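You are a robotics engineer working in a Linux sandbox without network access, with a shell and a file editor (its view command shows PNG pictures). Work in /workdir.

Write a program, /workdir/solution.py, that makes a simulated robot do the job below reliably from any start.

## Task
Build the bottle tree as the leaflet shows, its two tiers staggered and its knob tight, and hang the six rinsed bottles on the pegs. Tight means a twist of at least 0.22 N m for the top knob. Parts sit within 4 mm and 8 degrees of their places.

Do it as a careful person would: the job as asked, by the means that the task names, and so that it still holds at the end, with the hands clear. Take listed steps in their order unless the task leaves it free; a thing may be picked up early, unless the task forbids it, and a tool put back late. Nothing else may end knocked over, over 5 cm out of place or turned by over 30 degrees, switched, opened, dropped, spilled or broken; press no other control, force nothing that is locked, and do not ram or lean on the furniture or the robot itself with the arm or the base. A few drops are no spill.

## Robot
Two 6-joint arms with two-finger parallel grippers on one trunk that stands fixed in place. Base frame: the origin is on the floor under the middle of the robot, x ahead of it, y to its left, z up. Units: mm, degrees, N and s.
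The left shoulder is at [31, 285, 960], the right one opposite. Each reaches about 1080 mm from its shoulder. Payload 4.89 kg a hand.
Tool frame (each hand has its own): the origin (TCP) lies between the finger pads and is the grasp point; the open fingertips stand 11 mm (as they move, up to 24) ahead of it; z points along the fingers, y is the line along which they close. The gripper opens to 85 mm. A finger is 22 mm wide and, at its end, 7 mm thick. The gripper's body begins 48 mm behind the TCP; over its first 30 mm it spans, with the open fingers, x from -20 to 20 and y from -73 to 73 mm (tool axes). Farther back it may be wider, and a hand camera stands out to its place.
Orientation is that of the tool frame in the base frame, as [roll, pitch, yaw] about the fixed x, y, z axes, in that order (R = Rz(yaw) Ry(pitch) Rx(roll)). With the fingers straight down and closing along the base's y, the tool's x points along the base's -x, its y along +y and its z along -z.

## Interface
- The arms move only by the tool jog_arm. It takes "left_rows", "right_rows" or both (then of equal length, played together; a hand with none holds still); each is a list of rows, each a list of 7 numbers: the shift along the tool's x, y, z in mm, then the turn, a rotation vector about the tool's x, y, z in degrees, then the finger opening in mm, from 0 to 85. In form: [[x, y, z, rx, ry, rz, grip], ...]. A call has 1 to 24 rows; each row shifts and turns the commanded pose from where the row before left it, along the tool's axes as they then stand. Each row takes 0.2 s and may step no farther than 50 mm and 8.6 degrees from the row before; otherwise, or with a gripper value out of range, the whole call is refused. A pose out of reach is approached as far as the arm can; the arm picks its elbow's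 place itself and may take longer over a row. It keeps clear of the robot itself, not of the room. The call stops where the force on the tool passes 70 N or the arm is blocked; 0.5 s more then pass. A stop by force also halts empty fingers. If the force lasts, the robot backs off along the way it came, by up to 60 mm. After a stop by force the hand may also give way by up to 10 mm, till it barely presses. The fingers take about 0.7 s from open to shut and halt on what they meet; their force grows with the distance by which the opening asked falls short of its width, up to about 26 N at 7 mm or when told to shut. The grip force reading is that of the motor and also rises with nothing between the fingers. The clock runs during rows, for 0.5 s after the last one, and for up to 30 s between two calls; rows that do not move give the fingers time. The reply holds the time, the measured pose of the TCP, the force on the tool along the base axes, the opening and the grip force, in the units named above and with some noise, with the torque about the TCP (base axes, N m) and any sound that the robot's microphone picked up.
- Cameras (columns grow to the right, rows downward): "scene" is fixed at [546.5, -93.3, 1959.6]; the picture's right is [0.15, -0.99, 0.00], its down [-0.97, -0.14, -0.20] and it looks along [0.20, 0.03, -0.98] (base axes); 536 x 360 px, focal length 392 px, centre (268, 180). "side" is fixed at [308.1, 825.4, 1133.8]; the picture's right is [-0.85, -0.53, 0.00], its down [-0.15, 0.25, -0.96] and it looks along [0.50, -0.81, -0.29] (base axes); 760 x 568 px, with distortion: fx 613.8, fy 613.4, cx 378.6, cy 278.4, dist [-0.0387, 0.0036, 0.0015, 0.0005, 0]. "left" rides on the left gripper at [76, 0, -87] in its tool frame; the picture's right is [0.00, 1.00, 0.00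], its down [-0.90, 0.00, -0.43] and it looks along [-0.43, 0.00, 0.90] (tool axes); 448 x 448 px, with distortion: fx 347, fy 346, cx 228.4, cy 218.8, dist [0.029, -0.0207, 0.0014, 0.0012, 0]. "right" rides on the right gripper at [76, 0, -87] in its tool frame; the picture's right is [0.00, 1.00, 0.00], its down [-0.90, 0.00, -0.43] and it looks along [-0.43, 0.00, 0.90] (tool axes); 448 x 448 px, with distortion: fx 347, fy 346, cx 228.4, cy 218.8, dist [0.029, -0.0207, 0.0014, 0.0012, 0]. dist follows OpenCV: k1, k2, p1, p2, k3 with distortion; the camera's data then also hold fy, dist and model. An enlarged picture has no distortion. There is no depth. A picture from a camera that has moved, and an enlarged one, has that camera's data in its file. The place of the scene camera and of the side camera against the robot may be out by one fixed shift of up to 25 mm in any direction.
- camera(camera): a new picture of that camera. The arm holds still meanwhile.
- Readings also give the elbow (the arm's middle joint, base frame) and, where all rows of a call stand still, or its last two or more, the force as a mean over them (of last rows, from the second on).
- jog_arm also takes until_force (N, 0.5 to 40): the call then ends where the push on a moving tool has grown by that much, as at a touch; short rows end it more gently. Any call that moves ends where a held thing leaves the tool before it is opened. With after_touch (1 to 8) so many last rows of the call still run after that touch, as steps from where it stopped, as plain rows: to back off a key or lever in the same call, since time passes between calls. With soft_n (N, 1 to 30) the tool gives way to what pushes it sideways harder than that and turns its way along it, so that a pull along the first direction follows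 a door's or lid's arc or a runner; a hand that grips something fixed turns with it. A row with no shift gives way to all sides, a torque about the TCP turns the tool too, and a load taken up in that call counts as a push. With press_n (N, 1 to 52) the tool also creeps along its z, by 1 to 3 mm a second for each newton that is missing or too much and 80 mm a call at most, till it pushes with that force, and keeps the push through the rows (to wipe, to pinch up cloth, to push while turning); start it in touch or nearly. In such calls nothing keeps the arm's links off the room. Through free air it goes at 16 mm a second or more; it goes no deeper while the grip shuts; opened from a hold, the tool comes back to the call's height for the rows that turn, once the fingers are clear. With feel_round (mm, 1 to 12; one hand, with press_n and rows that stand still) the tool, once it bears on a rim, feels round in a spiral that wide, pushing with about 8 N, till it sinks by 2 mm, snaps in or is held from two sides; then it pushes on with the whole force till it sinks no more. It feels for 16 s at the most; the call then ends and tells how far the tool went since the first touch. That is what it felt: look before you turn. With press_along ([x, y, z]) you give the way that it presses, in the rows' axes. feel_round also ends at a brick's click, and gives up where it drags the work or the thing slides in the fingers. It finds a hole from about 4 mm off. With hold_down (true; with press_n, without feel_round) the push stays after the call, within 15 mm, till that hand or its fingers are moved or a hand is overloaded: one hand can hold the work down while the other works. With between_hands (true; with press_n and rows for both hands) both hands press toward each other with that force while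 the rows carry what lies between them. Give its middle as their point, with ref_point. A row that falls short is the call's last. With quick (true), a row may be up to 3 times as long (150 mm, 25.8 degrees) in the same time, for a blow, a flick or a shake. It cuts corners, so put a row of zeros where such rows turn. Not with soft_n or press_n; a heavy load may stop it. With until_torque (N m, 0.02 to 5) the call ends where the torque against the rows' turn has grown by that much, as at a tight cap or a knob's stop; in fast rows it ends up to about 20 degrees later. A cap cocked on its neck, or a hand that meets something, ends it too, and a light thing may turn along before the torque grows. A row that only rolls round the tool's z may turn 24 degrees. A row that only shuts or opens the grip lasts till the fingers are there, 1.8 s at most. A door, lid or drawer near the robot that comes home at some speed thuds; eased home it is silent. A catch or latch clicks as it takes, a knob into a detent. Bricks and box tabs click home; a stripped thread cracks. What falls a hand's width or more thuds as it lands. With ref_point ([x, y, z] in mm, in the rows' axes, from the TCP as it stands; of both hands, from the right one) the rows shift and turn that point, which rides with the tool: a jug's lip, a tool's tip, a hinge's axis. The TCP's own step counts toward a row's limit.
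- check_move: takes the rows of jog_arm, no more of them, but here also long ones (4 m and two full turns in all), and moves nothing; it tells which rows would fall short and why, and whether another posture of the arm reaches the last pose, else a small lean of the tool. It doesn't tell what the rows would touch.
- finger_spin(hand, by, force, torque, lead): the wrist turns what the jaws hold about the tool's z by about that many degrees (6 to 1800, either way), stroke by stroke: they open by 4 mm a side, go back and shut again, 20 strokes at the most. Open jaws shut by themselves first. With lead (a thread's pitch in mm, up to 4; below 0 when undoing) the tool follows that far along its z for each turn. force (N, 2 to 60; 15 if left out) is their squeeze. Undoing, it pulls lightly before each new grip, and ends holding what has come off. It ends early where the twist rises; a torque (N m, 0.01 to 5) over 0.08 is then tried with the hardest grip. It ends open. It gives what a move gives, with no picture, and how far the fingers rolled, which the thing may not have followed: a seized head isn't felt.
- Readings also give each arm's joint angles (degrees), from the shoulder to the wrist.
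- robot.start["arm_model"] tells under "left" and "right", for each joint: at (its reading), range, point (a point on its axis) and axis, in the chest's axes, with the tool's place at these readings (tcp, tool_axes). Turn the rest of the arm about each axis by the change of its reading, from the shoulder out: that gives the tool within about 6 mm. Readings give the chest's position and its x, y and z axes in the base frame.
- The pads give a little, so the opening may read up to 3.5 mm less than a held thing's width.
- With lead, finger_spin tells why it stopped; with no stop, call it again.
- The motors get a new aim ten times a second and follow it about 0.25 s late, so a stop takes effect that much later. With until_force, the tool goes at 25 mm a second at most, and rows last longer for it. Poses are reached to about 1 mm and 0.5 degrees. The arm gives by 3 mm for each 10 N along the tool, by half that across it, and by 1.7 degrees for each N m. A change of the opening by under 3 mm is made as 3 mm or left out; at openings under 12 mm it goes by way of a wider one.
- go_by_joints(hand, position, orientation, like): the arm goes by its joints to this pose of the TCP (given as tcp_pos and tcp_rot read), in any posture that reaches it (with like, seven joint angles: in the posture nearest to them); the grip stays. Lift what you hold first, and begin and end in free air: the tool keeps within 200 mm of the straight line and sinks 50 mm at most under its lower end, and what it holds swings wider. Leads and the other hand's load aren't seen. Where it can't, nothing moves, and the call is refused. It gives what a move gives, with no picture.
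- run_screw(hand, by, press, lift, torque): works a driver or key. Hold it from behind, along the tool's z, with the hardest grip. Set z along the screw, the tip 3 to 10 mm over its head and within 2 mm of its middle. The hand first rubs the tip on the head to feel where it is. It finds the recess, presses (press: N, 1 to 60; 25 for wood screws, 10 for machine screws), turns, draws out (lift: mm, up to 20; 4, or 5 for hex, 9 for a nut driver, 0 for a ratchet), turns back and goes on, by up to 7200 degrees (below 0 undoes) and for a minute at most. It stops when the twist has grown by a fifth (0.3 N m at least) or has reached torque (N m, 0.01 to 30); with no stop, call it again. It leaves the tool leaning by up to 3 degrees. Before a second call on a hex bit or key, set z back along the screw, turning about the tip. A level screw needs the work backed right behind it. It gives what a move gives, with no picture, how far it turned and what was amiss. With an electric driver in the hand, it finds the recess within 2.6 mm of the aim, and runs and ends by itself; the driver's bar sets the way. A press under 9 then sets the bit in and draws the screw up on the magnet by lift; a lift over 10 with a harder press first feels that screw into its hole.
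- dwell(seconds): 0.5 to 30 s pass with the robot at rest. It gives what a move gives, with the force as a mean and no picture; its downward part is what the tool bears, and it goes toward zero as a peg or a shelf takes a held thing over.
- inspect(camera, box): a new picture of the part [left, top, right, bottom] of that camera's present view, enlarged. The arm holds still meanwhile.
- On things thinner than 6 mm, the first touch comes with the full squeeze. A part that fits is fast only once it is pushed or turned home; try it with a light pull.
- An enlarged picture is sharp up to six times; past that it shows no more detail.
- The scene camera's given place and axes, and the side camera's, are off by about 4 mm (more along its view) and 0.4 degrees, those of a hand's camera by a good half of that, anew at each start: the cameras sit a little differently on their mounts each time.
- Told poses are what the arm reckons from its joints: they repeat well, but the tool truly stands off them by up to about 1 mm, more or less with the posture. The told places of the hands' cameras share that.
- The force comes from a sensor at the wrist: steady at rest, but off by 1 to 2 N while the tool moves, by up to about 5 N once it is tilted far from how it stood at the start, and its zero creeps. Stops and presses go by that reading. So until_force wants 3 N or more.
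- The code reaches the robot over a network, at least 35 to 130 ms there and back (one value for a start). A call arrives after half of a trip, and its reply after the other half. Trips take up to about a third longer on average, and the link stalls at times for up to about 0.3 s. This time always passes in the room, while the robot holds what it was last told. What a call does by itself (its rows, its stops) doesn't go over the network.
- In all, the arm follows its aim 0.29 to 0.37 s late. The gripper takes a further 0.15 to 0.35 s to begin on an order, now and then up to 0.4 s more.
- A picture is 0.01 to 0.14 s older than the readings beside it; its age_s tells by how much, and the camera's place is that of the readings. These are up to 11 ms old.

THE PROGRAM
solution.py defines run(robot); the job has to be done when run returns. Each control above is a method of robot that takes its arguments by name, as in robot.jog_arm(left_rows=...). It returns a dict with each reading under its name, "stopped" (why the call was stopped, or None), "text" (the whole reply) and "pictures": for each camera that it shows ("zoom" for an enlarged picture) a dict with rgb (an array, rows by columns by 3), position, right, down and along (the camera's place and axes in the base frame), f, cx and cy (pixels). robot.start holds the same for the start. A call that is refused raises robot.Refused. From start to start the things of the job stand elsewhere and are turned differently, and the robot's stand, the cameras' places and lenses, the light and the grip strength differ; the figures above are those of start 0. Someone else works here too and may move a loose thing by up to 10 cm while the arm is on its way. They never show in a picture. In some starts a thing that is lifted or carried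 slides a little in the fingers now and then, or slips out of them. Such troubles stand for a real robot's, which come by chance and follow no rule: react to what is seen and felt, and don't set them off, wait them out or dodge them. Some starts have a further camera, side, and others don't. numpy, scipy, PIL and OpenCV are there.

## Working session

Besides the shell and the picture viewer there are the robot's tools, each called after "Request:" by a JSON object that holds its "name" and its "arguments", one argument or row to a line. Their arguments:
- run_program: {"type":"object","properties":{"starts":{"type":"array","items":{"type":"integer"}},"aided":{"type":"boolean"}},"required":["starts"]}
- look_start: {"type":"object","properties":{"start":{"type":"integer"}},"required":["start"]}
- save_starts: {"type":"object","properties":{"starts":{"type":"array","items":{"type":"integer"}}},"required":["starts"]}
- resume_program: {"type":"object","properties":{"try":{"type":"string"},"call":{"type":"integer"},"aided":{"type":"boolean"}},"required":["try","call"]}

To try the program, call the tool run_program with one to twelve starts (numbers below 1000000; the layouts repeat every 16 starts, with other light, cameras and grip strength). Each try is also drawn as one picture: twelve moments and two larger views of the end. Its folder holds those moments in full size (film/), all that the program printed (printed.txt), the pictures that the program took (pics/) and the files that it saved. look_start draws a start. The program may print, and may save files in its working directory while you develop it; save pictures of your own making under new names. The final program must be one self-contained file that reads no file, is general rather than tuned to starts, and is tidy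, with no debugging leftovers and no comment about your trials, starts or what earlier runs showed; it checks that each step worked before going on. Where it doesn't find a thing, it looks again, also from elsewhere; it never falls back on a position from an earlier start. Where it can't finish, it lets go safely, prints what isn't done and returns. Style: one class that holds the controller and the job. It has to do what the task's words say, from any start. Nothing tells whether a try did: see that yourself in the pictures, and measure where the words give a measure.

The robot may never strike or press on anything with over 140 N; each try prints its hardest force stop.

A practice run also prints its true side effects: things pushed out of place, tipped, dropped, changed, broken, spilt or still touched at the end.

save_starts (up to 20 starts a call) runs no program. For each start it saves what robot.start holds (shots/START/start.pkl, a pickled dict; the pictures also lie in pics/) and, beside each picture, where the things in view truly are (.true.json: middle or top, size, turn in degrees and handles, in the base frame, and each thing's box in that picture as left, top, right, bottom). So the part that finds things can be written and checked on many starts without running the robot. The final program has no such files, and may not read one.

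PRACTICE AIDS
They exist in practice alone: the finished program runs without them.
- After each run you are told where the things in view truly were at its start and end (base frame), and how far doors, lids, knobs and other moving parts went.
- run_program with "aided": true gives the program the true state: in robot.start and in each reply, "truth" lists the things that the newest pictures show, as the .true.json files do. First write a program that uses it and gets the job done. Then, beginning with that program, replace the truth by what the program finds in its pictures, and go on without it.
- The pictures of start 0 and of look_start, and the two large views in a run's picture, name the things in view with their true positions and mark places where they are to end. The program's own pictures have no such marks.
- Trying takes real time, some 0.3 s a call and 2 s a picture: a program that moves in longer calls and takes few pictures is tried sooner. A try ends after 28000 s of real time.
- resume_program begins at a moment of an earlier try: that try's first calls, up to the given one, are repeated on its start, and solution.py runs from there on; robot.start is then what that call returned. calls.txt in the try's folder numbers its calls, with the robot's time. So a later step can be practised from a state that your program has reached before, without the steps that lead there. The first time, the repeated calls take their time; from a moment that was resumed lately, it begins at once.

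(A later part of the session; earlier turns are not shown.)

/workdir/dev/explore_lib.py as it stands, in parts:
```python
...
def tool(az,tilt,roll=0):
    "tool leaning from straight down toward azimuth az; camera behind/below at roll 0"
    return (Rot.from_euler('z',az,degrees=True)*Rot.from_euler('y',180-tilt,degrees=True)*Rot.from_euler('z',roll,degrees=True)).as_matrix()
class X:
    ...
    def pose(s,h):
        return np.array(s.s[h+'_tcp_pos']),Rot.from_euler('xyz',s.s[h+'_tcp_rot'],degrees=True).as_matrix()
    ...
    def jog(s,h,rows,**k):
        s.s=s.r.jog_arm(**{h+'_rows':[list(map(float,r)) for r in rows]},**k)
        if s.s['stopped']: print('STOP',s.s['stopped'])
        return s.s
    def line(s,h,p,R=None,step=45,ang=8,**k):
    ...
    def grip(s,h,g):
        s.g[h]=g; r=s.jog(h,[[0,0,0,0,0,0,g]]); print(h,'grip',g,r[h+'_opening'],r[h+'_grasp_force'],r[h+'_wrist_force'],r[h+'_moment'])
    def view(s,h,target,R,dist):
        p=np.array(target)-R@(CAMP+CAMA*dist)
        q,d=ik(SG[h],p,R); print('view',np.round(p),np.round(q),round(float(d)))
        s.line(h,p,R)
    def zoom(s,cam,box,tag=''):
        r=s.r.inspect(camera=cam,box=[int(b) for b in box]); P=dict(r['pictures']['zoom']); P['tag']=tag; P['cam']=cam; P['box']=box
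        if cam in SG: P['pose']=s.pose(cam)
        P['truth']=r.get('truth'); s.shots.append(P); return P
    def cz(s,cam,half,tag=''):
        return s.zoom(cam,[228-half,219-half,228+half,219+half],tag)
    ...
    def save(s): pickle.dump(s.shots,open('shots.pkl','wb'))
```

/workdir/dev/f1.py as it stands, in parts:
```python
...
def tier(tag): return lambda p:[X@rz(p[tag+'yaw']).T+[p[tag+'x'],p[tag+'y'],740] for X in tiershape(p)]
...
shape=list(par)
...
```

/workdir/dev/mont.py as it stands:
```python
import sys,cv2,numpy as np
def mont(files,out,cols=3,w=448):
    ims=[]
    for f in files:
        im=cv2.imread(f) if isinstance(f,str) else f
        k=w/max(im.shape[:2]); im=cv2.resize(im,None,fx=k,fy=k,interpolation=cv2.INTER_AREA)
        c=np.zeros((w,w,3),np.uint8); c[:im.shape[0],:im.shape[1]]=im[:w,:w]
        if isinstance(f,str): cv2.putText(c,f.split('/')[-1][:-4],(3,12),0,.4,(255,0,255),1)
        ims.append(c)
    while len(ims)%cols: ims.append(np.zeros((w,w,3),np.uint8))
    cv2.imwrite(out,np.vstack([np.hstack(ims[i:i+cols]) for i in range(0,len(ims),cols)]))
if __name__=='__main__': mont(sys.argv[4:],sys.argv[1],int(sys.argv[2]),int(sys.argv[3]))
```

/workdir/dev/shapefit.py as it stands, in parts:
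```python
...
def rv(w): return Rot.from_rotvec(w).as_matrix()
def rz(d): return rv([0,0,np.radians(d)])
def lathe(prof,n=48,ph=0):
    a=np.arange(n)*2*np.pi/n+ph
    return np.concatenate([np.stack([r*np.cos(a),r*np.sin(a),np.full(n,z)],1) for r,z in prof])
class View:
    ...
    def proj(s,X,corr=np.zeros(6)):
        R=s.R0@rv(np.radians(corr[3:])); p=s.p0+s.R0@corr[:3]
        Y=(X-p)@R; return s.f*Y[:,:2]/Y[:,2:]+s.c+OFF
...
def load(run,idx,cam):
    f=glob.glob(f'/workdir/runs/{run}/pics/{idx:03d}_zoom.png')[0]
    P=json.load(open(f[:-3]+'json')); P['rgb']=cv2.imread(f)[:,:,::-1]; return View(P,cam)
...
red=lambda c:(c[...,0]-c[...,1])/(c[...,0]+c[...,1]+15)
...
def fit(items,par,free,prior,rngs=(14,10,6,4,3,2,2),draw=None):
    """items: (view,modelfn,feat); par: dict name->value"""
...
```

View /tmp/a.png

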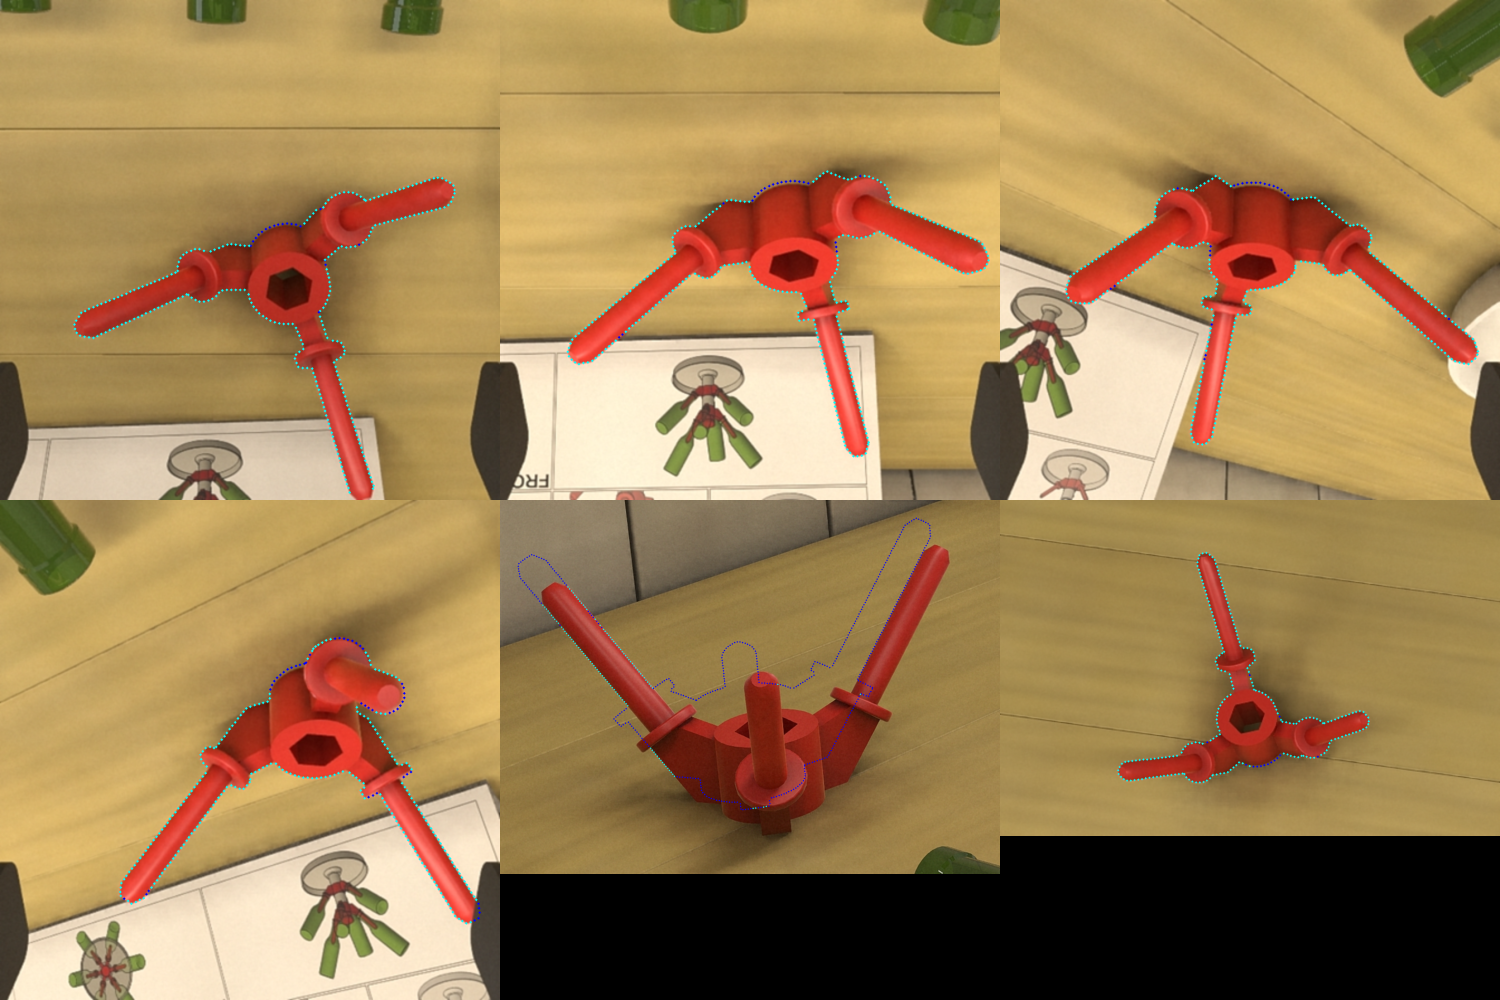

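```bash
cd /workdir/dev && cat > f2.py <<'E'
exec(open('f1.py').read().split('par=dict')[0])
par=pickle.load(open('par_tier.pkl','rb'))
par.update(Bx=1050.6,By=244.7,Byaw=-99)
for i in range(6): par[f'side{i}']=0; par[f'scene{i}']=0
V=[load(R,i,'right') for i in(2,4,7,9)]
S=load('002_start0',7,'side'); C=load('002_start0',11,'scene')
def cen(v,fn):
    for it in range(3):
        m=np.zeros(v.rgb.shape[:2],np.uint8)
        for X in fn(par): cv2.fillConvexPoly(m,cv2.convexHull(v.proj(X,np.array([par[f'{v.cam}{i}'] for i in range(6)])).astype(np.int32)),1)
        d=np.argwhere(red(v.rgb)>.4).mean(0)[::-1]-np.argwhere(m).mean(0)[::-1]
        par[v.cam+'0']-=d[0]/v.f*1000; par[v.cam+'1']-=d[1]/v.f*1000
cen(S,tier('B')); cen(C,tier('B'))
par.update(hx=12.3,hph=0)
def hole(tag): return lambda p:([lathe([(p['hx'],p['hh'])],6,np.radians(p['hph']))@rz(p[tag+'yaw']).T+[p[tag+'x'],p[tag+'y'],740]],[1])
items=[(v,tier('A'),red) for v in V]+[(S,tier('B'),red),(C,tier('B'),red)]
prior={'Bx':(1050.6,.5),'By':(244.7,.5)}
for c,s in(('right',2.5),('side',15),('scene',15)):
    for i in range(6): prior[f'{c}{i}']=(0,s if i<3 else .4)
fit(items,par,[k for k in par if k[:4] in('side','scen')],prior,rngs=(20,14,10,6))
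fit(items,par,[k for k in par if k not in('hx','hph')],prior,rngs=(8,6,4,3,3,2),draw='/tmp/a.png')
for ph in(0,30):
    par['hph']=ph;par['hx']=12.3
    fit([(v,hole('A'),None) for v in V]+[(C,hole('B'),None)],par,['hx','hph'],prior,rngs=(4,3,2))
pickle.dump(par,open('par_tier2.pkl','wb'))
E
python3 f2.py
cat > f3.py <<'E'
from shapefit import *
R='003_start0'
par=pickle.load(open('par_tier2.pkl','rb')); par={k:v for k,v in par.items() if k[:4] in('righ','side','scen')}
prior={k:(v,1 if k[-1] in '012' else .15) for k,v in par.items()}
cams=list(par)
par.update(Px=888,Py=-59,Pyaw=-86+30,pr=11.55,pz=168,pt=8.1,pz2=175,sr=4,sz=188,dr=125,dz=30,db=119,di=121.5,pb=20,b1=22,b2=32,bz=6)
def at(X,p,t): return [x@rz(p.get(t+'yaw',0)).T+[p[t+'x'],p[t+'y'],740] for x in X]
post=lambda p:at([lathe([(p['pr'],p['pb']),(p['pr'],p['pz']),(p['pt'],p['pz2'])],6),lathe([(p['sr'],p['pz2']),(p['sr'],p['sz']-1),(p['sr']-.7,p['sz'])],24)],p,'P')
hex1=lambda p:(at([lathe([(p['pr'],p['pz'])],6),lathe([(p['pt'],p['pz2'])],6)],p,'P'),[1,1])
dish=lambda p:(at([lathe([(p['db'],0),(p['dr'],p['dz'])],96),lathe([(p['di'],p['dz'])],96),lathe([(p['b1'],p['pb']),(p['b2'],p['bz'])],48)],p,'P'),[1,1,1])
V={i:load(R,i,'right') for i in(13,16,19,23,24,30,33,35,37,40,42)}; S=load('002_start0',8,'side'); C=load('002_start0',12,'scene'); S2=load(R,26,'side'); C2=load(R,27,'scene')
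items=[(V[i],post,None) for i in(13,16,19,23,24)]+[(v,post,None) for v in(S,C,S2,C2)]+[(V[i],hex1,None) for i in(13,16,19)]+[(v,dish,None) for v in(V[23],V[24],S,C)]
for i,v in V.items():
    v.id=f'v{i}'
    for j in range(3): par[f'v{i}_{j}']=0; prior[f'v{i}_{j}']=(0,.4)
fit(items,par,['Px','Py','Pyaw']+[c for c in cams if c[0]=='s'],prior,rngs=(24,14,8))
fit(items,par,[k for k in par],prior,rngs=(14,10,8,6,4,3,2),draw='/tmp/b.png')
pickle.dump(par,open('par_base.pkl','wb'))
E
python3 f3.py
```

```text
n 2022 mad 0.16
side0=-17.80(0.95) side1=-13.54(1.40) side2=5.16(0.85) side3=0.18(0.08) side4=0.36(0.05) side5=-0.02(0.05) scene0=-10.12(5.19) scene1=-9.45(4.09) scene2=2.58(3.85) scene3=-0.20(0.19) scene4=0.02(0.22) scene5=0.56(0.11)
n 2021 mad 0.17
hr=21.68(0.22) hh=36.08(0.34) beta=37.98(0.10) r0=49.71(0.27) z0=33.82(0.26) pr=6.42(0.05) L=77.74(0.46) ch=4.91(0.38) tr=3.57(0.25) cr=14.10(0.14) ct=4.58(0.23) fw=8.61(0.25) fw2=9.34(0.43) fz0=0.22(0.54) fr=33.90(0.38) fz=0.10(0.31) fz1=29.58(0.57) ft=11.82(0.31) Ax=975.46(0.22) Ay=-318.58(0.23) Ayaw=-97.22(0.25) Bx=1050.58(0.50) By=244.69(0.50) Byaw=-98.46(0.28) right0=-0.32(1.05) right1=-2.65(0.55) right2=-2.79(1.72) right3=0.14(0.09) right4=0.05(0.19) right5=-0.03(0.17) side0=-7.84(4.67) side1=-12.53(2.17) side2=0.72(5.26) side3=0.24(0.11) side4=-0.11(0.27) side5=-0.15(0.10) scene0=-4.97(5.94) scene1=-6.62(4.66) scene2=-2.86(7.61) scene3=-0.07(0.19) scene4=-0.03(0.24) scene5=0.07(0.27)
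n 144 mad 1.06
hx=13.09(0.31) hph=4.77(4.36)
n 146 mad 0.09
hx=13.15(0.15) hph=30.04(1.94)
n 3888 mad 2.01
Px=888.68(0.03) Py=-58.49(0.02) Pyaw=-48.22(0.24) side0=-7.92(0.94) side1=-8.49(0.65) side2=-2.94(0.47) side3=0.44(0.03) side4=-0.07(0.05) side5=-0.27(0.04) scene0=-5.57(0.84) scene1=-5.51(0.82) scene2=-4.24(0.72) scene3=-0.07(0.04) scene4=-0.04(0.04) scene5=0.04(0.13)
n 3643 mad 0.19
right0=-0.40(0.61) right1=-3.61(0.42) right2=-2.18(0.53) right3=0.25(0.06) right4=-0.06(0.08) right5=0.12(0.06) side0=-7.69(0.94) side1=-12.01(0.60) side2=0.08(0.81) side3=0.18(0.03) side4=-0.05(0.05) side5=-0.16(0.03) scene0=-5.17(0.84) scene1=-6.52(0.84) scene2=-2.52(0.87) scene3=-0.15(0.04) scene4=-0.03(0.04) scene5=0.06(0.13) Px=888.52(0.48) Py=-59.49(0.60) Pyaw=-46.72(0.26) pr=11.78(0.03) pz=166.52(0.23) pt=7.51(0.06) pz2=173.49(0.22) sr=4.38(0.04) sz=186.19(0.22) dr=124.51(0.12) dz=26.42(0.19) db=119.32(0.26) di=124.51(0.11) pb=19.93(0.36) b1=26.24(0.47) b2=33.25(0.21) bz=6.75(0.27)
```

View /tmp/b.png

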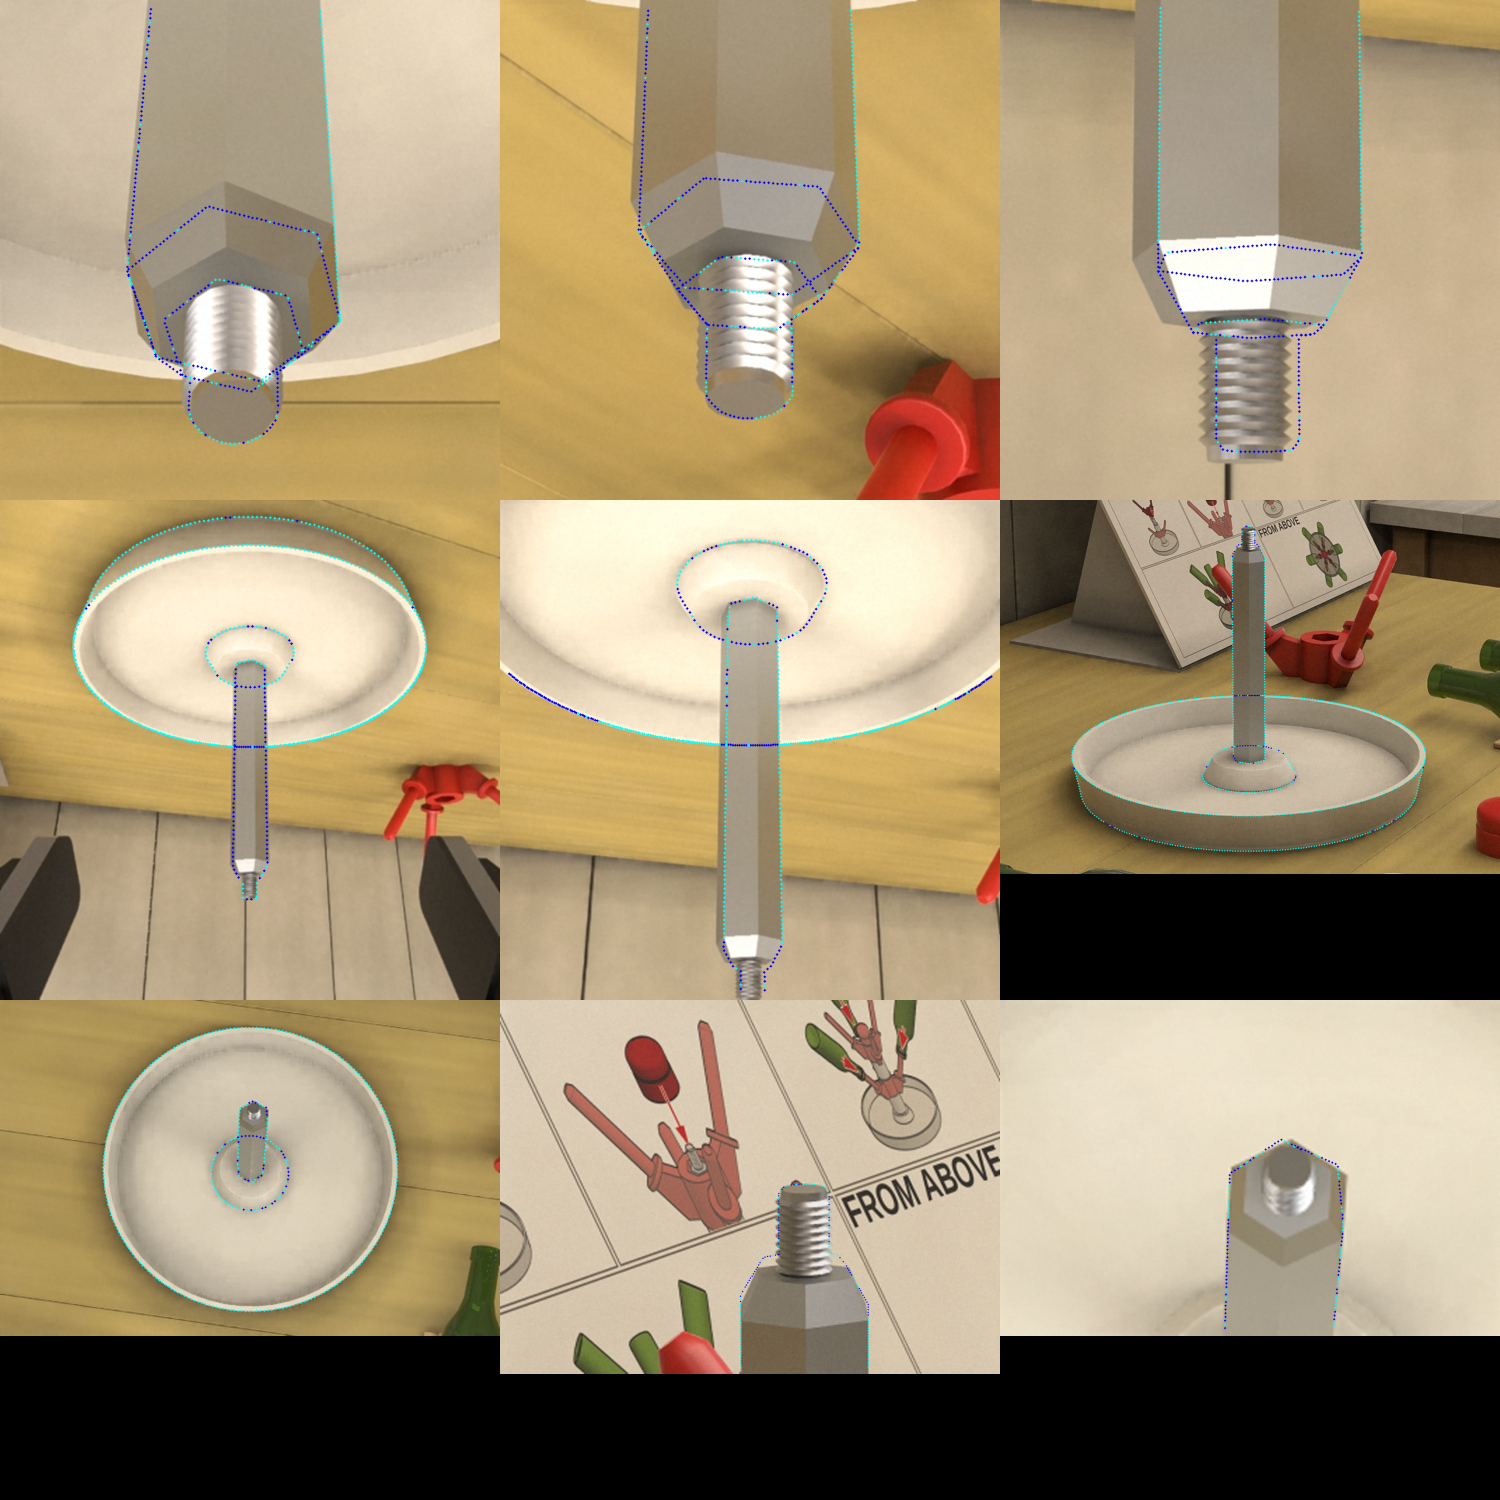

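```bash
cd /workdir/dev && sed -i 's/par.update(Px=888,Py=-59.*/par.update(Px=888.3,Py=-59.5,Pyaw=-86+30,pr=12.7,pz=163.5,pt=9.2,pz2=171,sr=4.8,sz=187.5,dr=125,dz=27,db=119,di=121.5,pb=20,b1=22,b2=33,bz=6)/' f3.py && sed -i 's/rngs=(24,14,8)/rngs=(8,6)/; s/rngs=(14,10,8,6,4,3,2)/rngs=(8,6,4,4,3,2)/' f3.py && python3 f3.py | tail -2
cat > f4.py <<'E'
from shapefit import *
R='003_start0'
par=pickle.load(open('par_base.pkl','rb')); par={k:v for k,v in par.items() if k[:4] in('righ','side','scen')}
prior={k:(v,.7 if k[-1] in '012' else .1) for k,v in par.items()}
par.update(Sx=662,Sy=-176,Kx=687,Ky=-55,Tx=680,Ty=115,sr=20,sh=40,si=13,sc=1.5,kr=20,k1=16,k2=27,k3=30,kr3=17,k4=33,kr4=6)
def at(X,p,t): return [x@rz(p.get(t+'yaw',0)).T+[p[t+'x'],p[t+'y'],740] for x in X]
sl=lambda t:(lambda p:(at([lathe([(p['sr'],0),(p['sr'],p['sh'])])],p,t),[1]))
sl2=lambda t:(lambda p:(at([lathe([(p['si'],p['sh']-p['sc'])])],p,t),[1]))
kn=lambda p:at([lathe([(p['kr'],0),(p['kr'],p['k1']),(p['kr2'],p['k2']),(p['kr3'],p['k3']),(p['kr4'],p['k4'])])],p,'K')
par['kr2']=19.5
V={i:load(R,i,'right') for i in(30,33,35,37,40,42)}; S=load('002_start0',9,'side'); S2=load('002_start0',10,'side')
for i,v in V.items():
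    v.id=f'v{i}'
    for j in range(3): par[f'v{i}_{j}']=0; prior[f'v{i}_{j}']=(0,.4)
items=[(V[i],sl('S'),None) for i in(30,33)]+[(V[30],sl2('S'),None),(S,sl('S'),None),(S,sl('T'),None)]+[(v,kn,red) for v in(V[35],V[37],S)]
par.update(br=27,nr=12.5,lr=13.5,l1=8,l2=14,n1=45,n2=58,nr2=17,n3=68,nr3=24,n4=78,bb=186,bbr=24,bz=773)
bots={'A':(749,-261,-93),'B':(744,-349,-93),'C':(740,-437,-93),'D':(787,395,-89),'E':(789,307,-89),'F':(790,219,-89)}
def bshape(p):
    return [lathe([(p['nr'],0),(p['nr'],p['n1'])]),lathe([(p['lr'],p['l1']),(p['lr'],p['l2'])]),lathe([(p['nr'],p['n1']),(p['nr2'],p['n2'])]),
      lathe([(p['nr2'],p['n2']),(p['nr3'],p['n3']),(p['br'],p['n4']),(p['br'],p['bb']),(p['bbr'],190)])]
def bot(t): return lambda p:[(X-[0,0,95])@rv([0,-np.pi/2,0]).T@rz(p[t+'yaw']).T+[p[t+'x'],p[t+'y'],p['bz']] for X in bshape(p)]
for t,(x,y,a) in bots.items(): par.update({t+'x':x,t+'y':y,t+'yaw':a+90})
items+=[(V[40],bot('A'),green),(V[40],bot('B'),green),(V[42],bot('A'),green),(V[42],bot('B'),green),(V[42],bot('C'),green),(S2,bot('D'),green),(S2,bot('F'),green)]
fit(items,par,[k for k in par if k[0] in 'SKTABCDEF'],prior,rngs=(14,8,6))
fit(items,par,list(par),prior,rngs=(8,6,6,4,4,3,2),draw='/tmp/a.png')
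E
python3 f4.py | tail -2
```

```text
n 3714 mad 0.15
right0=-0.57(0.60) right1=-3.04(0.42) right2=-2.46(0.52) right3=0.29(0.06) right4=-0.06(0.08) right5=0.05(0.05) side0=-7.71(0.94) side1=-12.18(0.60) side2=0.40(0.81) side3=0.18(0.03) side4=-0.04(0.05) side5=-0.16(0.03) scene0=-5.25(0.80) scene1=-6.30(0.83) scene2=-2.74(0.87) scene3=-0.13(0.04) scene4=0.01(0.04) scene5=0.04(0.13) Px=888.84(0.47) Py=-60.26(0.57) Pyaw=-55.81(0.21) pr=12.64(0.03) pz=162.82(0.23) pt=9.54(0.06) pz2=170.45(0.23) sr=4.87(0.03) sz=186.14(0.22) dr=124.56(0.12) dz=26.45(0.19) db=119.35(0.26) di=124.56(0.11) pb=20.44(0.29) b1=19.44(0.61) b2=33.39(0.20) bz=6.78(0.26)
n 2719 mad 0.23
right0=-0.52(0.66) right1=-3.03(0.45) right2=-2.43(0.44) right3=0.27(0.08) right4=-0.04(0.07) right5=0.06(0.09) side0=-7.53(0.66) side1=-12.34(0.64) side2=0.31(0.68) side3=0.21(0.04) side4=0.06(0.04) side5=-0.11(0.07) scene0=-5.25(0.70) scene1=-6.30(0.70) scene2=-2.74(0.70) scene3=-0.13(0.10) scene4=0.01(0.10) scene5=0.04(0.10) Sx=660.80(0.51) Sy=-177.36(0.76) Kx=686.25(0.49) Ky=-55.62(0.72) Tx=679.52(0.49) Ty=113.19(0.65) sr=19.90(0.05) sh=38.61(0.11) si=12.47(0.07) sc=-8.68(0.36) kr=19.68(0.07) k1=25.77(0.27) k2=25.83(10.00) k3=27.81(0.32) kr3=17.88(0.44) k4=31.85(3.12) kr4=8.72(7.53) kr2=19.34(10.00) br=26.98(0.09) nr=12.28(0.11) lr=13.26(0.15) l1=0.58(0.23) l2=11.58(1.04) n1=42.40(1.19) n2=55.74(1.00) nr2=15.63(0.42) n3=71.10(1.53) nr3=23.67(0.67) n4=85.13(1.51) bb=186.15(1.06) bbr=25.11(0.46) bz=769.62(0.63) Ax=748.29(0.57) Ay=-261.30(0.81) Ayaw=-3.31(0.13) Bx=743.35(0.57) By=-349.84(0.81) Byaw=-3.28(0.12) Cx=738.36(0.61) Cy=-438.36(0.84) Cyaw=-3.24(0.17) Dx=789.42(1.07) Dy=389.62(0.93) Dyaw=0.24(0.17) Ex=789.00(10.00) Ey=307.00(10.00) Eyaw=1.00(10.00) Fx=792.58(1.02) Fy=212.62(1.16) Fyaw=0.51(0.22)
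```

View /tmp/a.png

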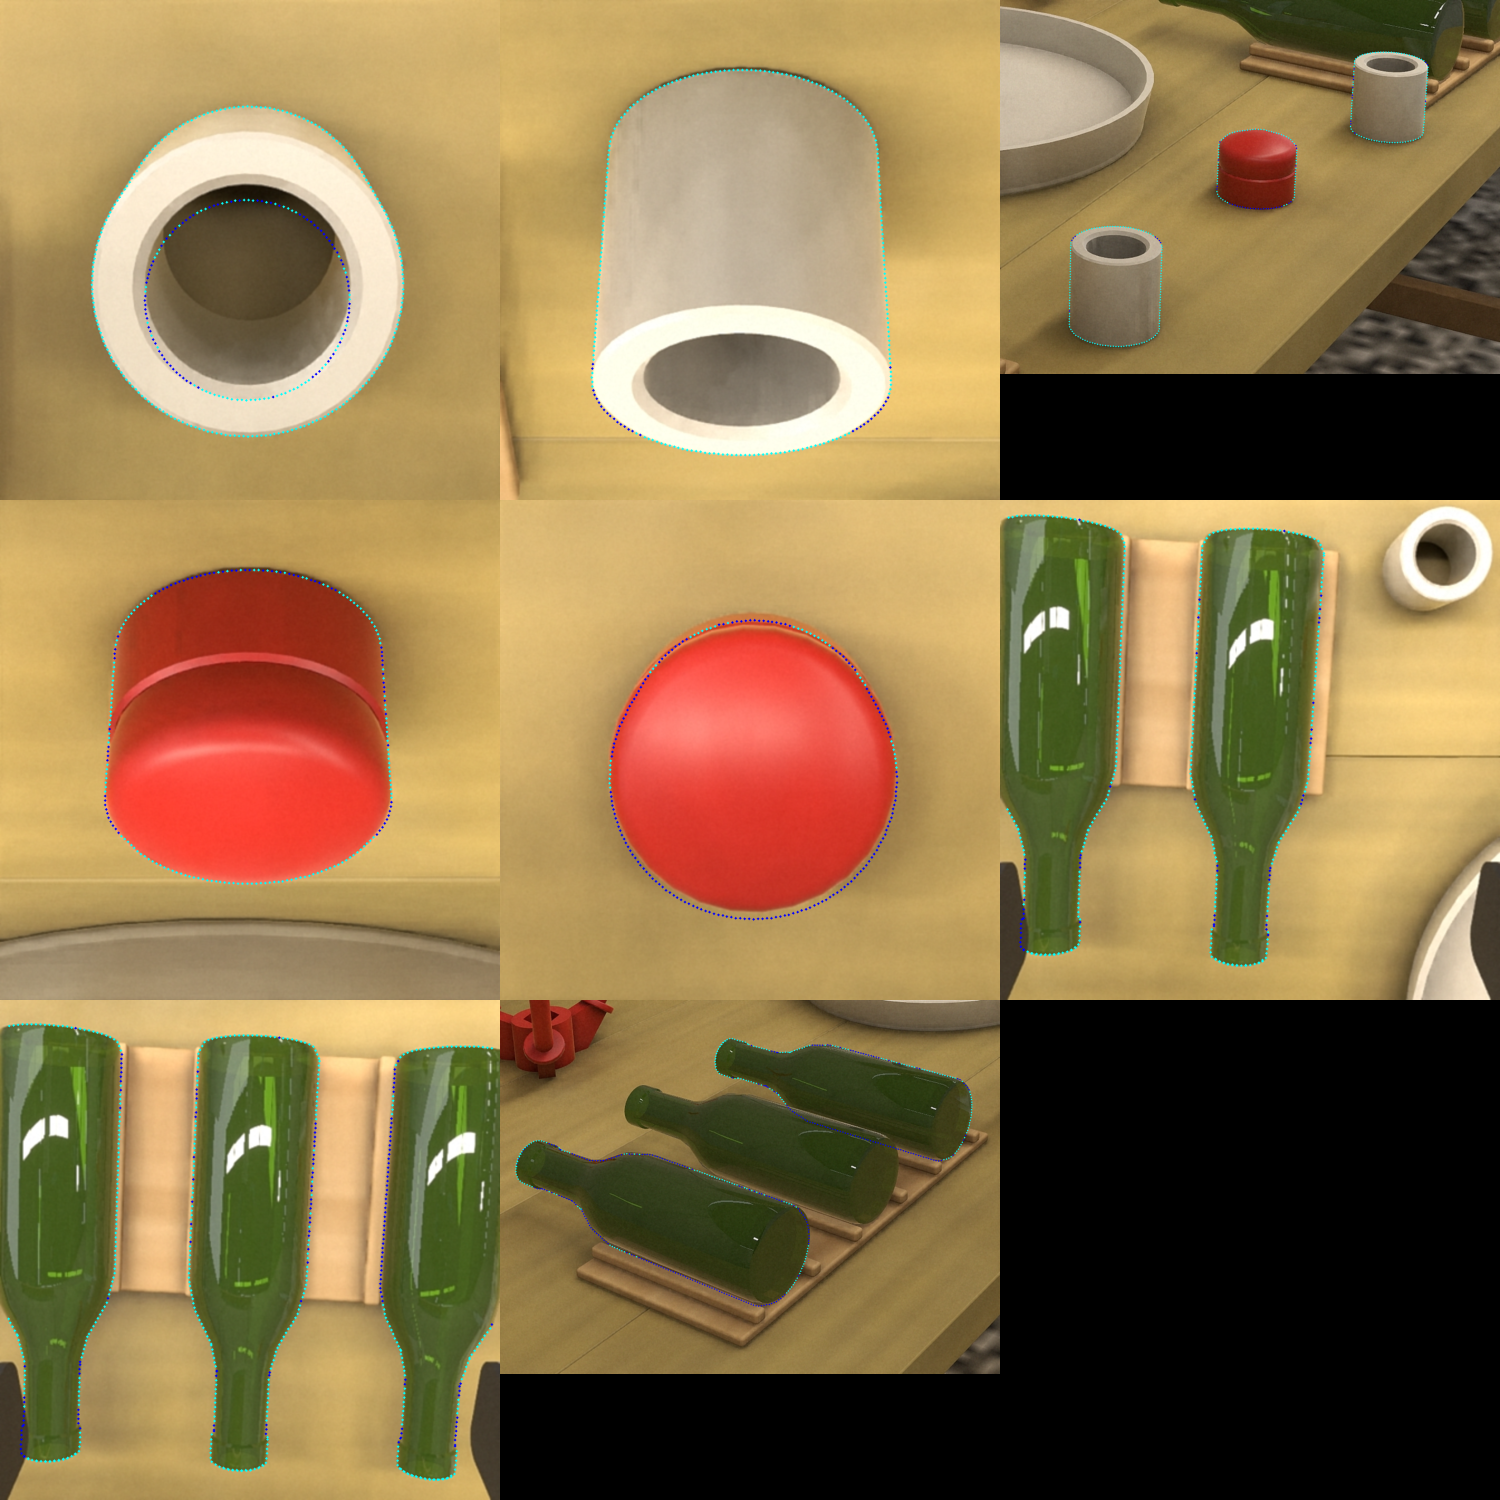

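```bash
cd /workdir/dev && cat > e2.py <<'E'
def run(robot):
    x=X(robot)
    def show(h,tag): print(tag,x.s[h+'_tcp_pos'],x.s[h+'_tcp_rot'],x.s['clock'],x.s[h+'_wrist_force'],x.s[h+'_moment'])
    x.line('left',np.array([560,120,1050.]),tool(0,0,90))
    show('left','moved')
    for i in range(3):
        x.s=robot.dwell(seconds=0.5); show('left','dwell')
    for i in range(2):
        x.jog('left',[[0,0,0,0,0,0,85]]); show('left','zero')
    for i in range(3):
        x.jog('left',[[0.3,0,0,0,0,0,85]]); show('left','x+.3')
    for i in range(2):
        x.jog('left',[[0,0,0,0.2,0,0,85]]); show('left','rx+.2')
    x.line('right',np.array([560,-330,1100.]),tool(90,45))
    x.view('right',[560,120,1110],tool(90,64.5),450)
    for g in (85,54,40,13):
        x.grip('left',g); x.cz('right',110,'g'); x.shots[-1]['other']=x.pose('left'); x.shots[-1]['g']=x.s['left_opening']
        x.zoom('left',[0,0,448,448]); x.shots[-1]['g']=x.s['left_opening']
    x.line('left',np.array([560,120,1050.]),tool(0,0,0))
    for g in (85,40,13):
        x.grip('left',g); x.cz('right',110,'g'); x.shots[-1]['other']=x.pose('left'); x.shots[-1]['g']=x.s['left_opening']
    r=robot.camera(camera='left'); print({k:v for k,v in r.items() if k not in('truth','pictures')},{k:v for k,v in r['pictures']['left'].items() if k!='rgb'})
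    r=robot.check_move(left_rows=[[-500,0,0,0,0,0,85]]); print(r['text'])
    r=robot.check_move(left_rows=[[0,-500,0,0,0,0,85]]); print(r['text'])
    x.save()
E
cat k0.py explore_lib.py e2.py > ../solution.py
```

```text
(no output)
```

Request:
{"name": "run_program", "arguments": {
  "starts": [0],
  "aided": true
}}

```text
start 0: the program ran to its end; ended at 33 s after 35 calls; force stops 0; side effects: none; picture: runs/004_start0/film.png
truly, at the start (base frame, mm): bottle tree base middle [888.0, -59.0, 834.0], turned -86.0 degrees; spacer sleeve middle [680.0, 115.0, 760.0], turned -6.0 degrees; peg tier middle [1047.0, 222.0, 789.0], turned -99.0 degrees; small wine bottle middle [787.0, 395.0, 773.0], turned -89.0 degrees; small wine bottle middle [789.0, 307.0, 773.0], turned -89.0 degrees; small wine bottle middle [790.0, 219.0, 773.0], turned -89.0 degrees; spacer sleeve middle [662.0, -176.0, 760.0], turned 74.0 degrees; peg tier middle [973.0, -342.0, 789.0], turned -97.0 degrees; small wine bottle middle [749.0, -261.0, 773.0], turned -93.0 degrees; small wine bottle middle [744.0, -349.0, 773.0], turned -93.0 degrees; small wine bottle middle [740.0, -437.0, 773.0], turned -93.0 degrees; top knob middle [687.0, -55.0, 756.0], turned -125.0 degrees; bottle cradle middle [751.0, 304.0, 746.0], turned -89.0 degrees; bottle cradle middle [706.0, -349.0, 746.0], turned -93.0 degrees
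truly, at the end (base frame, mm): bottle tree base middle [888.0, -59.0, 834.0], turned -86.0 degrees; spacer sleeve middle [680.0, 115.0, 760.0], turned -6.0 degrees; peg tier middle [1047.0, 222.0, 789.0], turned -99.0 degrees; small wine bottle middle [787.0, 395.0, 773.0], turned -89.0 degrees; small wine bottle middle [789.0, 307.0, 773.0], turned -89.0 degrees; small wine bottle middle [790.0, 219.0, 773.0], turned -89.0 degrees; spacer sleeve middle [662.0, -176.0, 760.0], turned 74.0 degrees; peg tier middle [973.0, -342.0, 789.0], turned -97.0 degrees; small wine bottle middle [749.0, -261.0, 773.0], turned -93.0 degrees; small wine bottle middle [744.0, -349.0, 773.0], turned -93.0 degrees; small wine bottle middle [740.0, -437.0, 773.0], turned -93.0 degrees; top knob middle [687.0, -55.0, 756.0], turned -125.0 degrees; bottle cradle middle [751.0, 304.0, 746.0], turned -89.0 degrees; bottle cradle middle [706.0, -349.0, 746.0], turned -93.0 degrees
[0.02, 0.12, -0.01]
dwell [559.7, 120.2, 1049.6] [179.9, 0.1, 90.0] 4.2 [0.6, 0.2, 0.4] [-0.01, 0.09, 0.0]
dwell [559.7, 120.2, 1049.7] [179.9, 0.1, 90.0] 5.3 [0.5, 0.2, 0.1] [-0.03, 0.06, 0.01]
dwell [559.7, 120.2, 1049.7] [179.9, 0.1, 90.0] 6.5 [0.4, 0.6, 0.1] [-0.07, 0.06, 0.01]
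zero [559.7, 120.2, 1049.7] [179.9, 0.1, 90.0] 7.4 [0.8, 0.2, 0.2] [-0.02, 0.11, 0.0]
zero [559.7, 120.2, 1049.7] [179.9, 0.1, 90.0] 8.3 [0.4, 0.2, 0.2] [-0.02, 0.06, 0.0]
x+.3 [559.7, 120.2, 1049.7] [179.9, 0.1, 90.0] 9.2 [0.7, 0.2, 0.0] [-0.01, 0.1, 0.01]
x+.3 [559.6, 121.3, 1049.6] [179.9, 0.1, 90.0] 10.2 [0.2, -0.1, -0.1] [0.01, 0.03, -0.01]
x+.3 [559.6, 121.3, 1049.7] [179.9, 0.1, 90.0] 11.1 [0.6, 0.0, 0.3] [0.0, 0.08, 0.0]
rx+.2 [559.7, 121.3, 1049.9] [-179.7, 0.1, 90.0] 12.1 [0.2, 0.7, 0.1] [-0.09, 0.03, -0.01]
rx+.2 [559.6, 121.3, 1049.6] [-179.7, 0.1, 90.0] 13.0 [0.2, 0.4, -0.2] [-0.05, 0.03, -0.01]
right err [0.  0.5 0.1] [-0.2  -0.07  0.03] q [-24.5, 1.5, 0.0, 99.6, 78.7, 50.1, -122.7] F [-0.8, 0.2, 1.0] [-0.09, -0.07, -0.05] t 16.3
view [ 560. -219. 1141.] [ -18.    2.  101.   70.   31. -126.] 522
right err [ 0.2 -0.1  0.5] [-0.1   0.13  0.17] q [-17.5, 2.2, 0.0, 100.4, 70.1, 30.8, -126.4] F [-0.9, -0.6, 0.3] [0.06, -0.06, -0.08] t 17.8
left grip 85 85.1 0.0 [-0.2, 0.1, 0.2] [-0.02, -0.05, 0.0]
left grip 54 54.3 0.0 [-0.2, 0.5, 0.1] [-0.09, -0.04, 0.02]
left grip 40 40.3 0.0 [-0.4, 0.2, 0.4] [-0.05, -0.08, 0.01]
left grip 13 13.2 0.0 [-0.1, 0.2, 0.1] [-0.03, -0.02, 0.01]
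left err [0.  0.2 0.3] [0.1 0.1 0.1] q [17.7, 11.6, 0.0, 90.8, 102.3, 90.0, 17.8] F [0.4, 0.5, 0.6] [-0.08, 0.07, 0.0] t 27.2
left grip 85 85.1 0.1 [0.2, 0.4, 0.6] [-0.06, 0.03, -0.01]
left grip 40 39.5 0.1 [0.3, 0.6, 0.5] [-0.09, 0.03, 0.0]
left grip 13 12.9 0.1 [0.2, 0.3, 0.7] [-0.04, 0.03, 0.0]
{'stopped': None, 'text': 'taken', 'taken': ''} {'position': array([ 485.4,  119.4, 1138. ]), 'right': array([-3.e-04,  1.e+00,  7.e-04]), 'down': array([ 0.9034, -0.    ,  0.4289]), 'along': array([ 4.289e-01,  7.000e-04, -9.034e-01]), 'f': 347.0, 'cx': 228.4, 'cy': 218.8, 'fy': 346.0, 'dist': array([ 0.029 , -0.0207,  0.0014,  0.0012,  0.    ]), 'model': 'radial', 'age_s': 0.047}
left hand would fall short: row 1 (row 1: joint 3 at its end (1 is at the shoulder); short by 196.0 mm and 0.0 degrees; no clear posture reaches the last pose from here)
left hand would fall short: row 1 (row 1: the arm would meet the other arm; short by 128.0 mm and 0.0 degrees; no clear posture reaches the last pose from here)
```

```bash
cd /workdir/dev && cat ../runs/004_start0/printed.txt | cut -c1-900; cat > g1.py <<'E'
from shapefit import *
import mont
S=pickle.load(open('../runs/004_start0/shots.pkl','rb')); ims=[];own=[]
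for P in S:
    if 'other' not in P: own.append(P['rgb'][:,:,::-1].copy()); continue
    v=View(P,'right'); p,R=P['other']; im=cv2.resize(P['rgb'][:,:,::-1],None,fx=1.6,fy=1.6)
    ax=0 if abs(R[:,0]@P['along'])<.5 else 1
    def pr(a,z):
        X=np.zeros(3);X[ax]=a;X[2]=z; return tuple(int(t) for t in (v.proj((p+R@X)[None])[0]+.5)*1.6)
    for a in range(-100,101,20): cv2.line(im,pr(a,-160),pr(a,40),(0,255,255),1); cv2.putText(im,str(a),pr(a-5,50),0,.4,(0,0,255))
    for z in range(-160,41,20): cv2.line(im,pr(-100,z),pr(100,z),(0,255,255),1); cv2.putText(im,str(z),pr(-110,z),0,.4,(0,0,255))
    ims.append(im)
mont.mont([ims[i] for i in(0,2,4,5)],'/tmp/a.png',2,716); mont.mont(own,'/tmp/b.png',4,300)
E
python3 g1.py
```

```text
left err [-0.4  0.2 -0.3] [-0.1 -0.2 -0.1] q [17.7, 11.4, 0.0, 91.2, 102.8, 90.0, -72.5] F [0.8, -0.1, 0.5] [0.02, 0.12, -0.01] t 3.1
moved [559.6, 120.2, 1049.7] [179.8, 0.1, 89.9] 3.1 [0.8, -0.1, 0.5] [0.02, 0.12, -0.01]
dwell [559.7, 120.2, 1049.6] [179.9, 0.1, 90.0] 4.2 [0.6, 0.2, 0.4] [-0.01, 0.09, 0.0]
dwell [559.7, 120.2, 1049.7] [179.9, 0.1, 90.0] 5.3 [0.5, 0.2, 0.1] [-0.03, 0.06, 0.01]
dwell [559.7, 120.2, 1049.7] [179.9, 0.1, 90.0] 6.5 [0.4, 0.6, 0.1] [-0.07, 0.06, 0.01]
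zero [559.7, 120.2, 1049.7] [179.9, 0.1, 90.0] 7.4 [0.8, 0.2, 0.2] [-0.02, 0.11, 0.0]
zero [559.7, 120.2, 1049.7] [179.9, 0.1, 90.0] 8.3 [0.4, 0.2, 0.2] [-0.02, 0.06, 0.0]
x+.3 [559.7, 120.2, 1049.7] [179.9, 0.1, 90.0] 9.2 [0.7, 0.2, 0.0] [-0.01, 0.1, 0.01]
x+.3 [559.6, 121.3, 1049.6] [179.9, 0.1, 90.0] 10.2 [0.2, -0.1, -0.1] [0.01, 0.03, -0.01]
x+.3 [559.6, 121.3, 1049.7] [179.9, 0.1, 90.0] 11.1 [0.6, 0.0, 0.3] [0.0, 0.08, 0.0]
rx+.2 [559.7, 121.3, 1049.9] [-179.7, 0.1, 90.0] 12.1 [0.2, 0.7, 0.1] [-0.09, 0.03, -0.01]
rx+.2 [559.6, 121.3, 1049.6] [-179.7, 0.1, 90.0] 13.0 [0.2, 0.4, -0.2] [-0.05, 0.03, -0.01]
right err [0.  0.5 0.1] [-0.2  -0.07  0.03] q [-24.5, 1.5, 0.0, 99.6, 78.7, 50.1, -122.7] F [-0.8, 0.2, 1.0] [-0.09, -0.07, -0.05] t 16.3
view [ 560. -219. 1141.] [ -18.    2.  101.   70.   31. -126.] 522
right err [ 0.2 -0.1  0.5] [-0.1   0.13  0.17] q [-17.5, 2.2, 0.0, 100.4, 70.1, 30.8, -126.4] F [-0.9, -0.6, 0.3] [0.06, -0.06, -0.08] t 17.8
left grip 85 85.1 0.0 [-0.2, 0.1, 0.2] [-0.02, -0.05, 0.0]
left grip 54 54.3 0.0 [-0.2, 0.5, 0.1] [-0.09, -0.04, 0.02]
left grip 40 40.3 0.0 [-0.4, 0.2, 0.4] [-0.05, -0.08, 0.01]
left grip 13 13.2 0.0 [-0.1, 0.2, 0.1] [-0.03, -0.02, 0.01]
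left err [0.  0.2 0.3] [0.1 0.1 0.1] q [17.7, 11.6, 0.0, 90.8, 102.3, 90.0, 17.8] F [0.4, 0.5, 0.6] [-0.08, 0.07, 0.0] t 27.2
left grip 85 85.1 0.1 [0.2, 0.4, 0.6] [-0.06, 0.03, -0.01]
left grip 40 39.5 0.1 [0.3, 0.6, 0.5] [-0.09, 0.03, 0.0]
left grip 13 12.9 0.1 [0.2, 0.3, 0.7] [-0.04, 0.03, 0.0]
{'stopped': None, 'text': 'taken', 'taken': ''} {'position': array([ 485.4,  119.4, 1138. ]), 'right': array([-3.e-04,  1.e+00,  7.e-04]), 'down': array([ 0.9034, -0.    ,  0.4289]), 'along': array([ 4.289e-01,  7.000e-04, -9.034e-01]), 'f': 347.0, 'cx': 228.4, 'cy': 218.8, 'fy': 346.0, 'dist': array([ 0.029 , -0.0207,  0.0014,  0.0012,  0.    ]), 'model': 'radial', 'age_s': 0.047}
left hand would fall short: row 1 (row 1: joint 3 at its end (1 is at the shoulder); short by 196.0 mm and 0.0 degrees; no clear posture reaches the last pose from here)
left hand would fall short: row 1 (row 1: the arm would meet the other arm; short by 128.0 mm and 0.0 degrees; no clear posture reaches the last pose from here)
```

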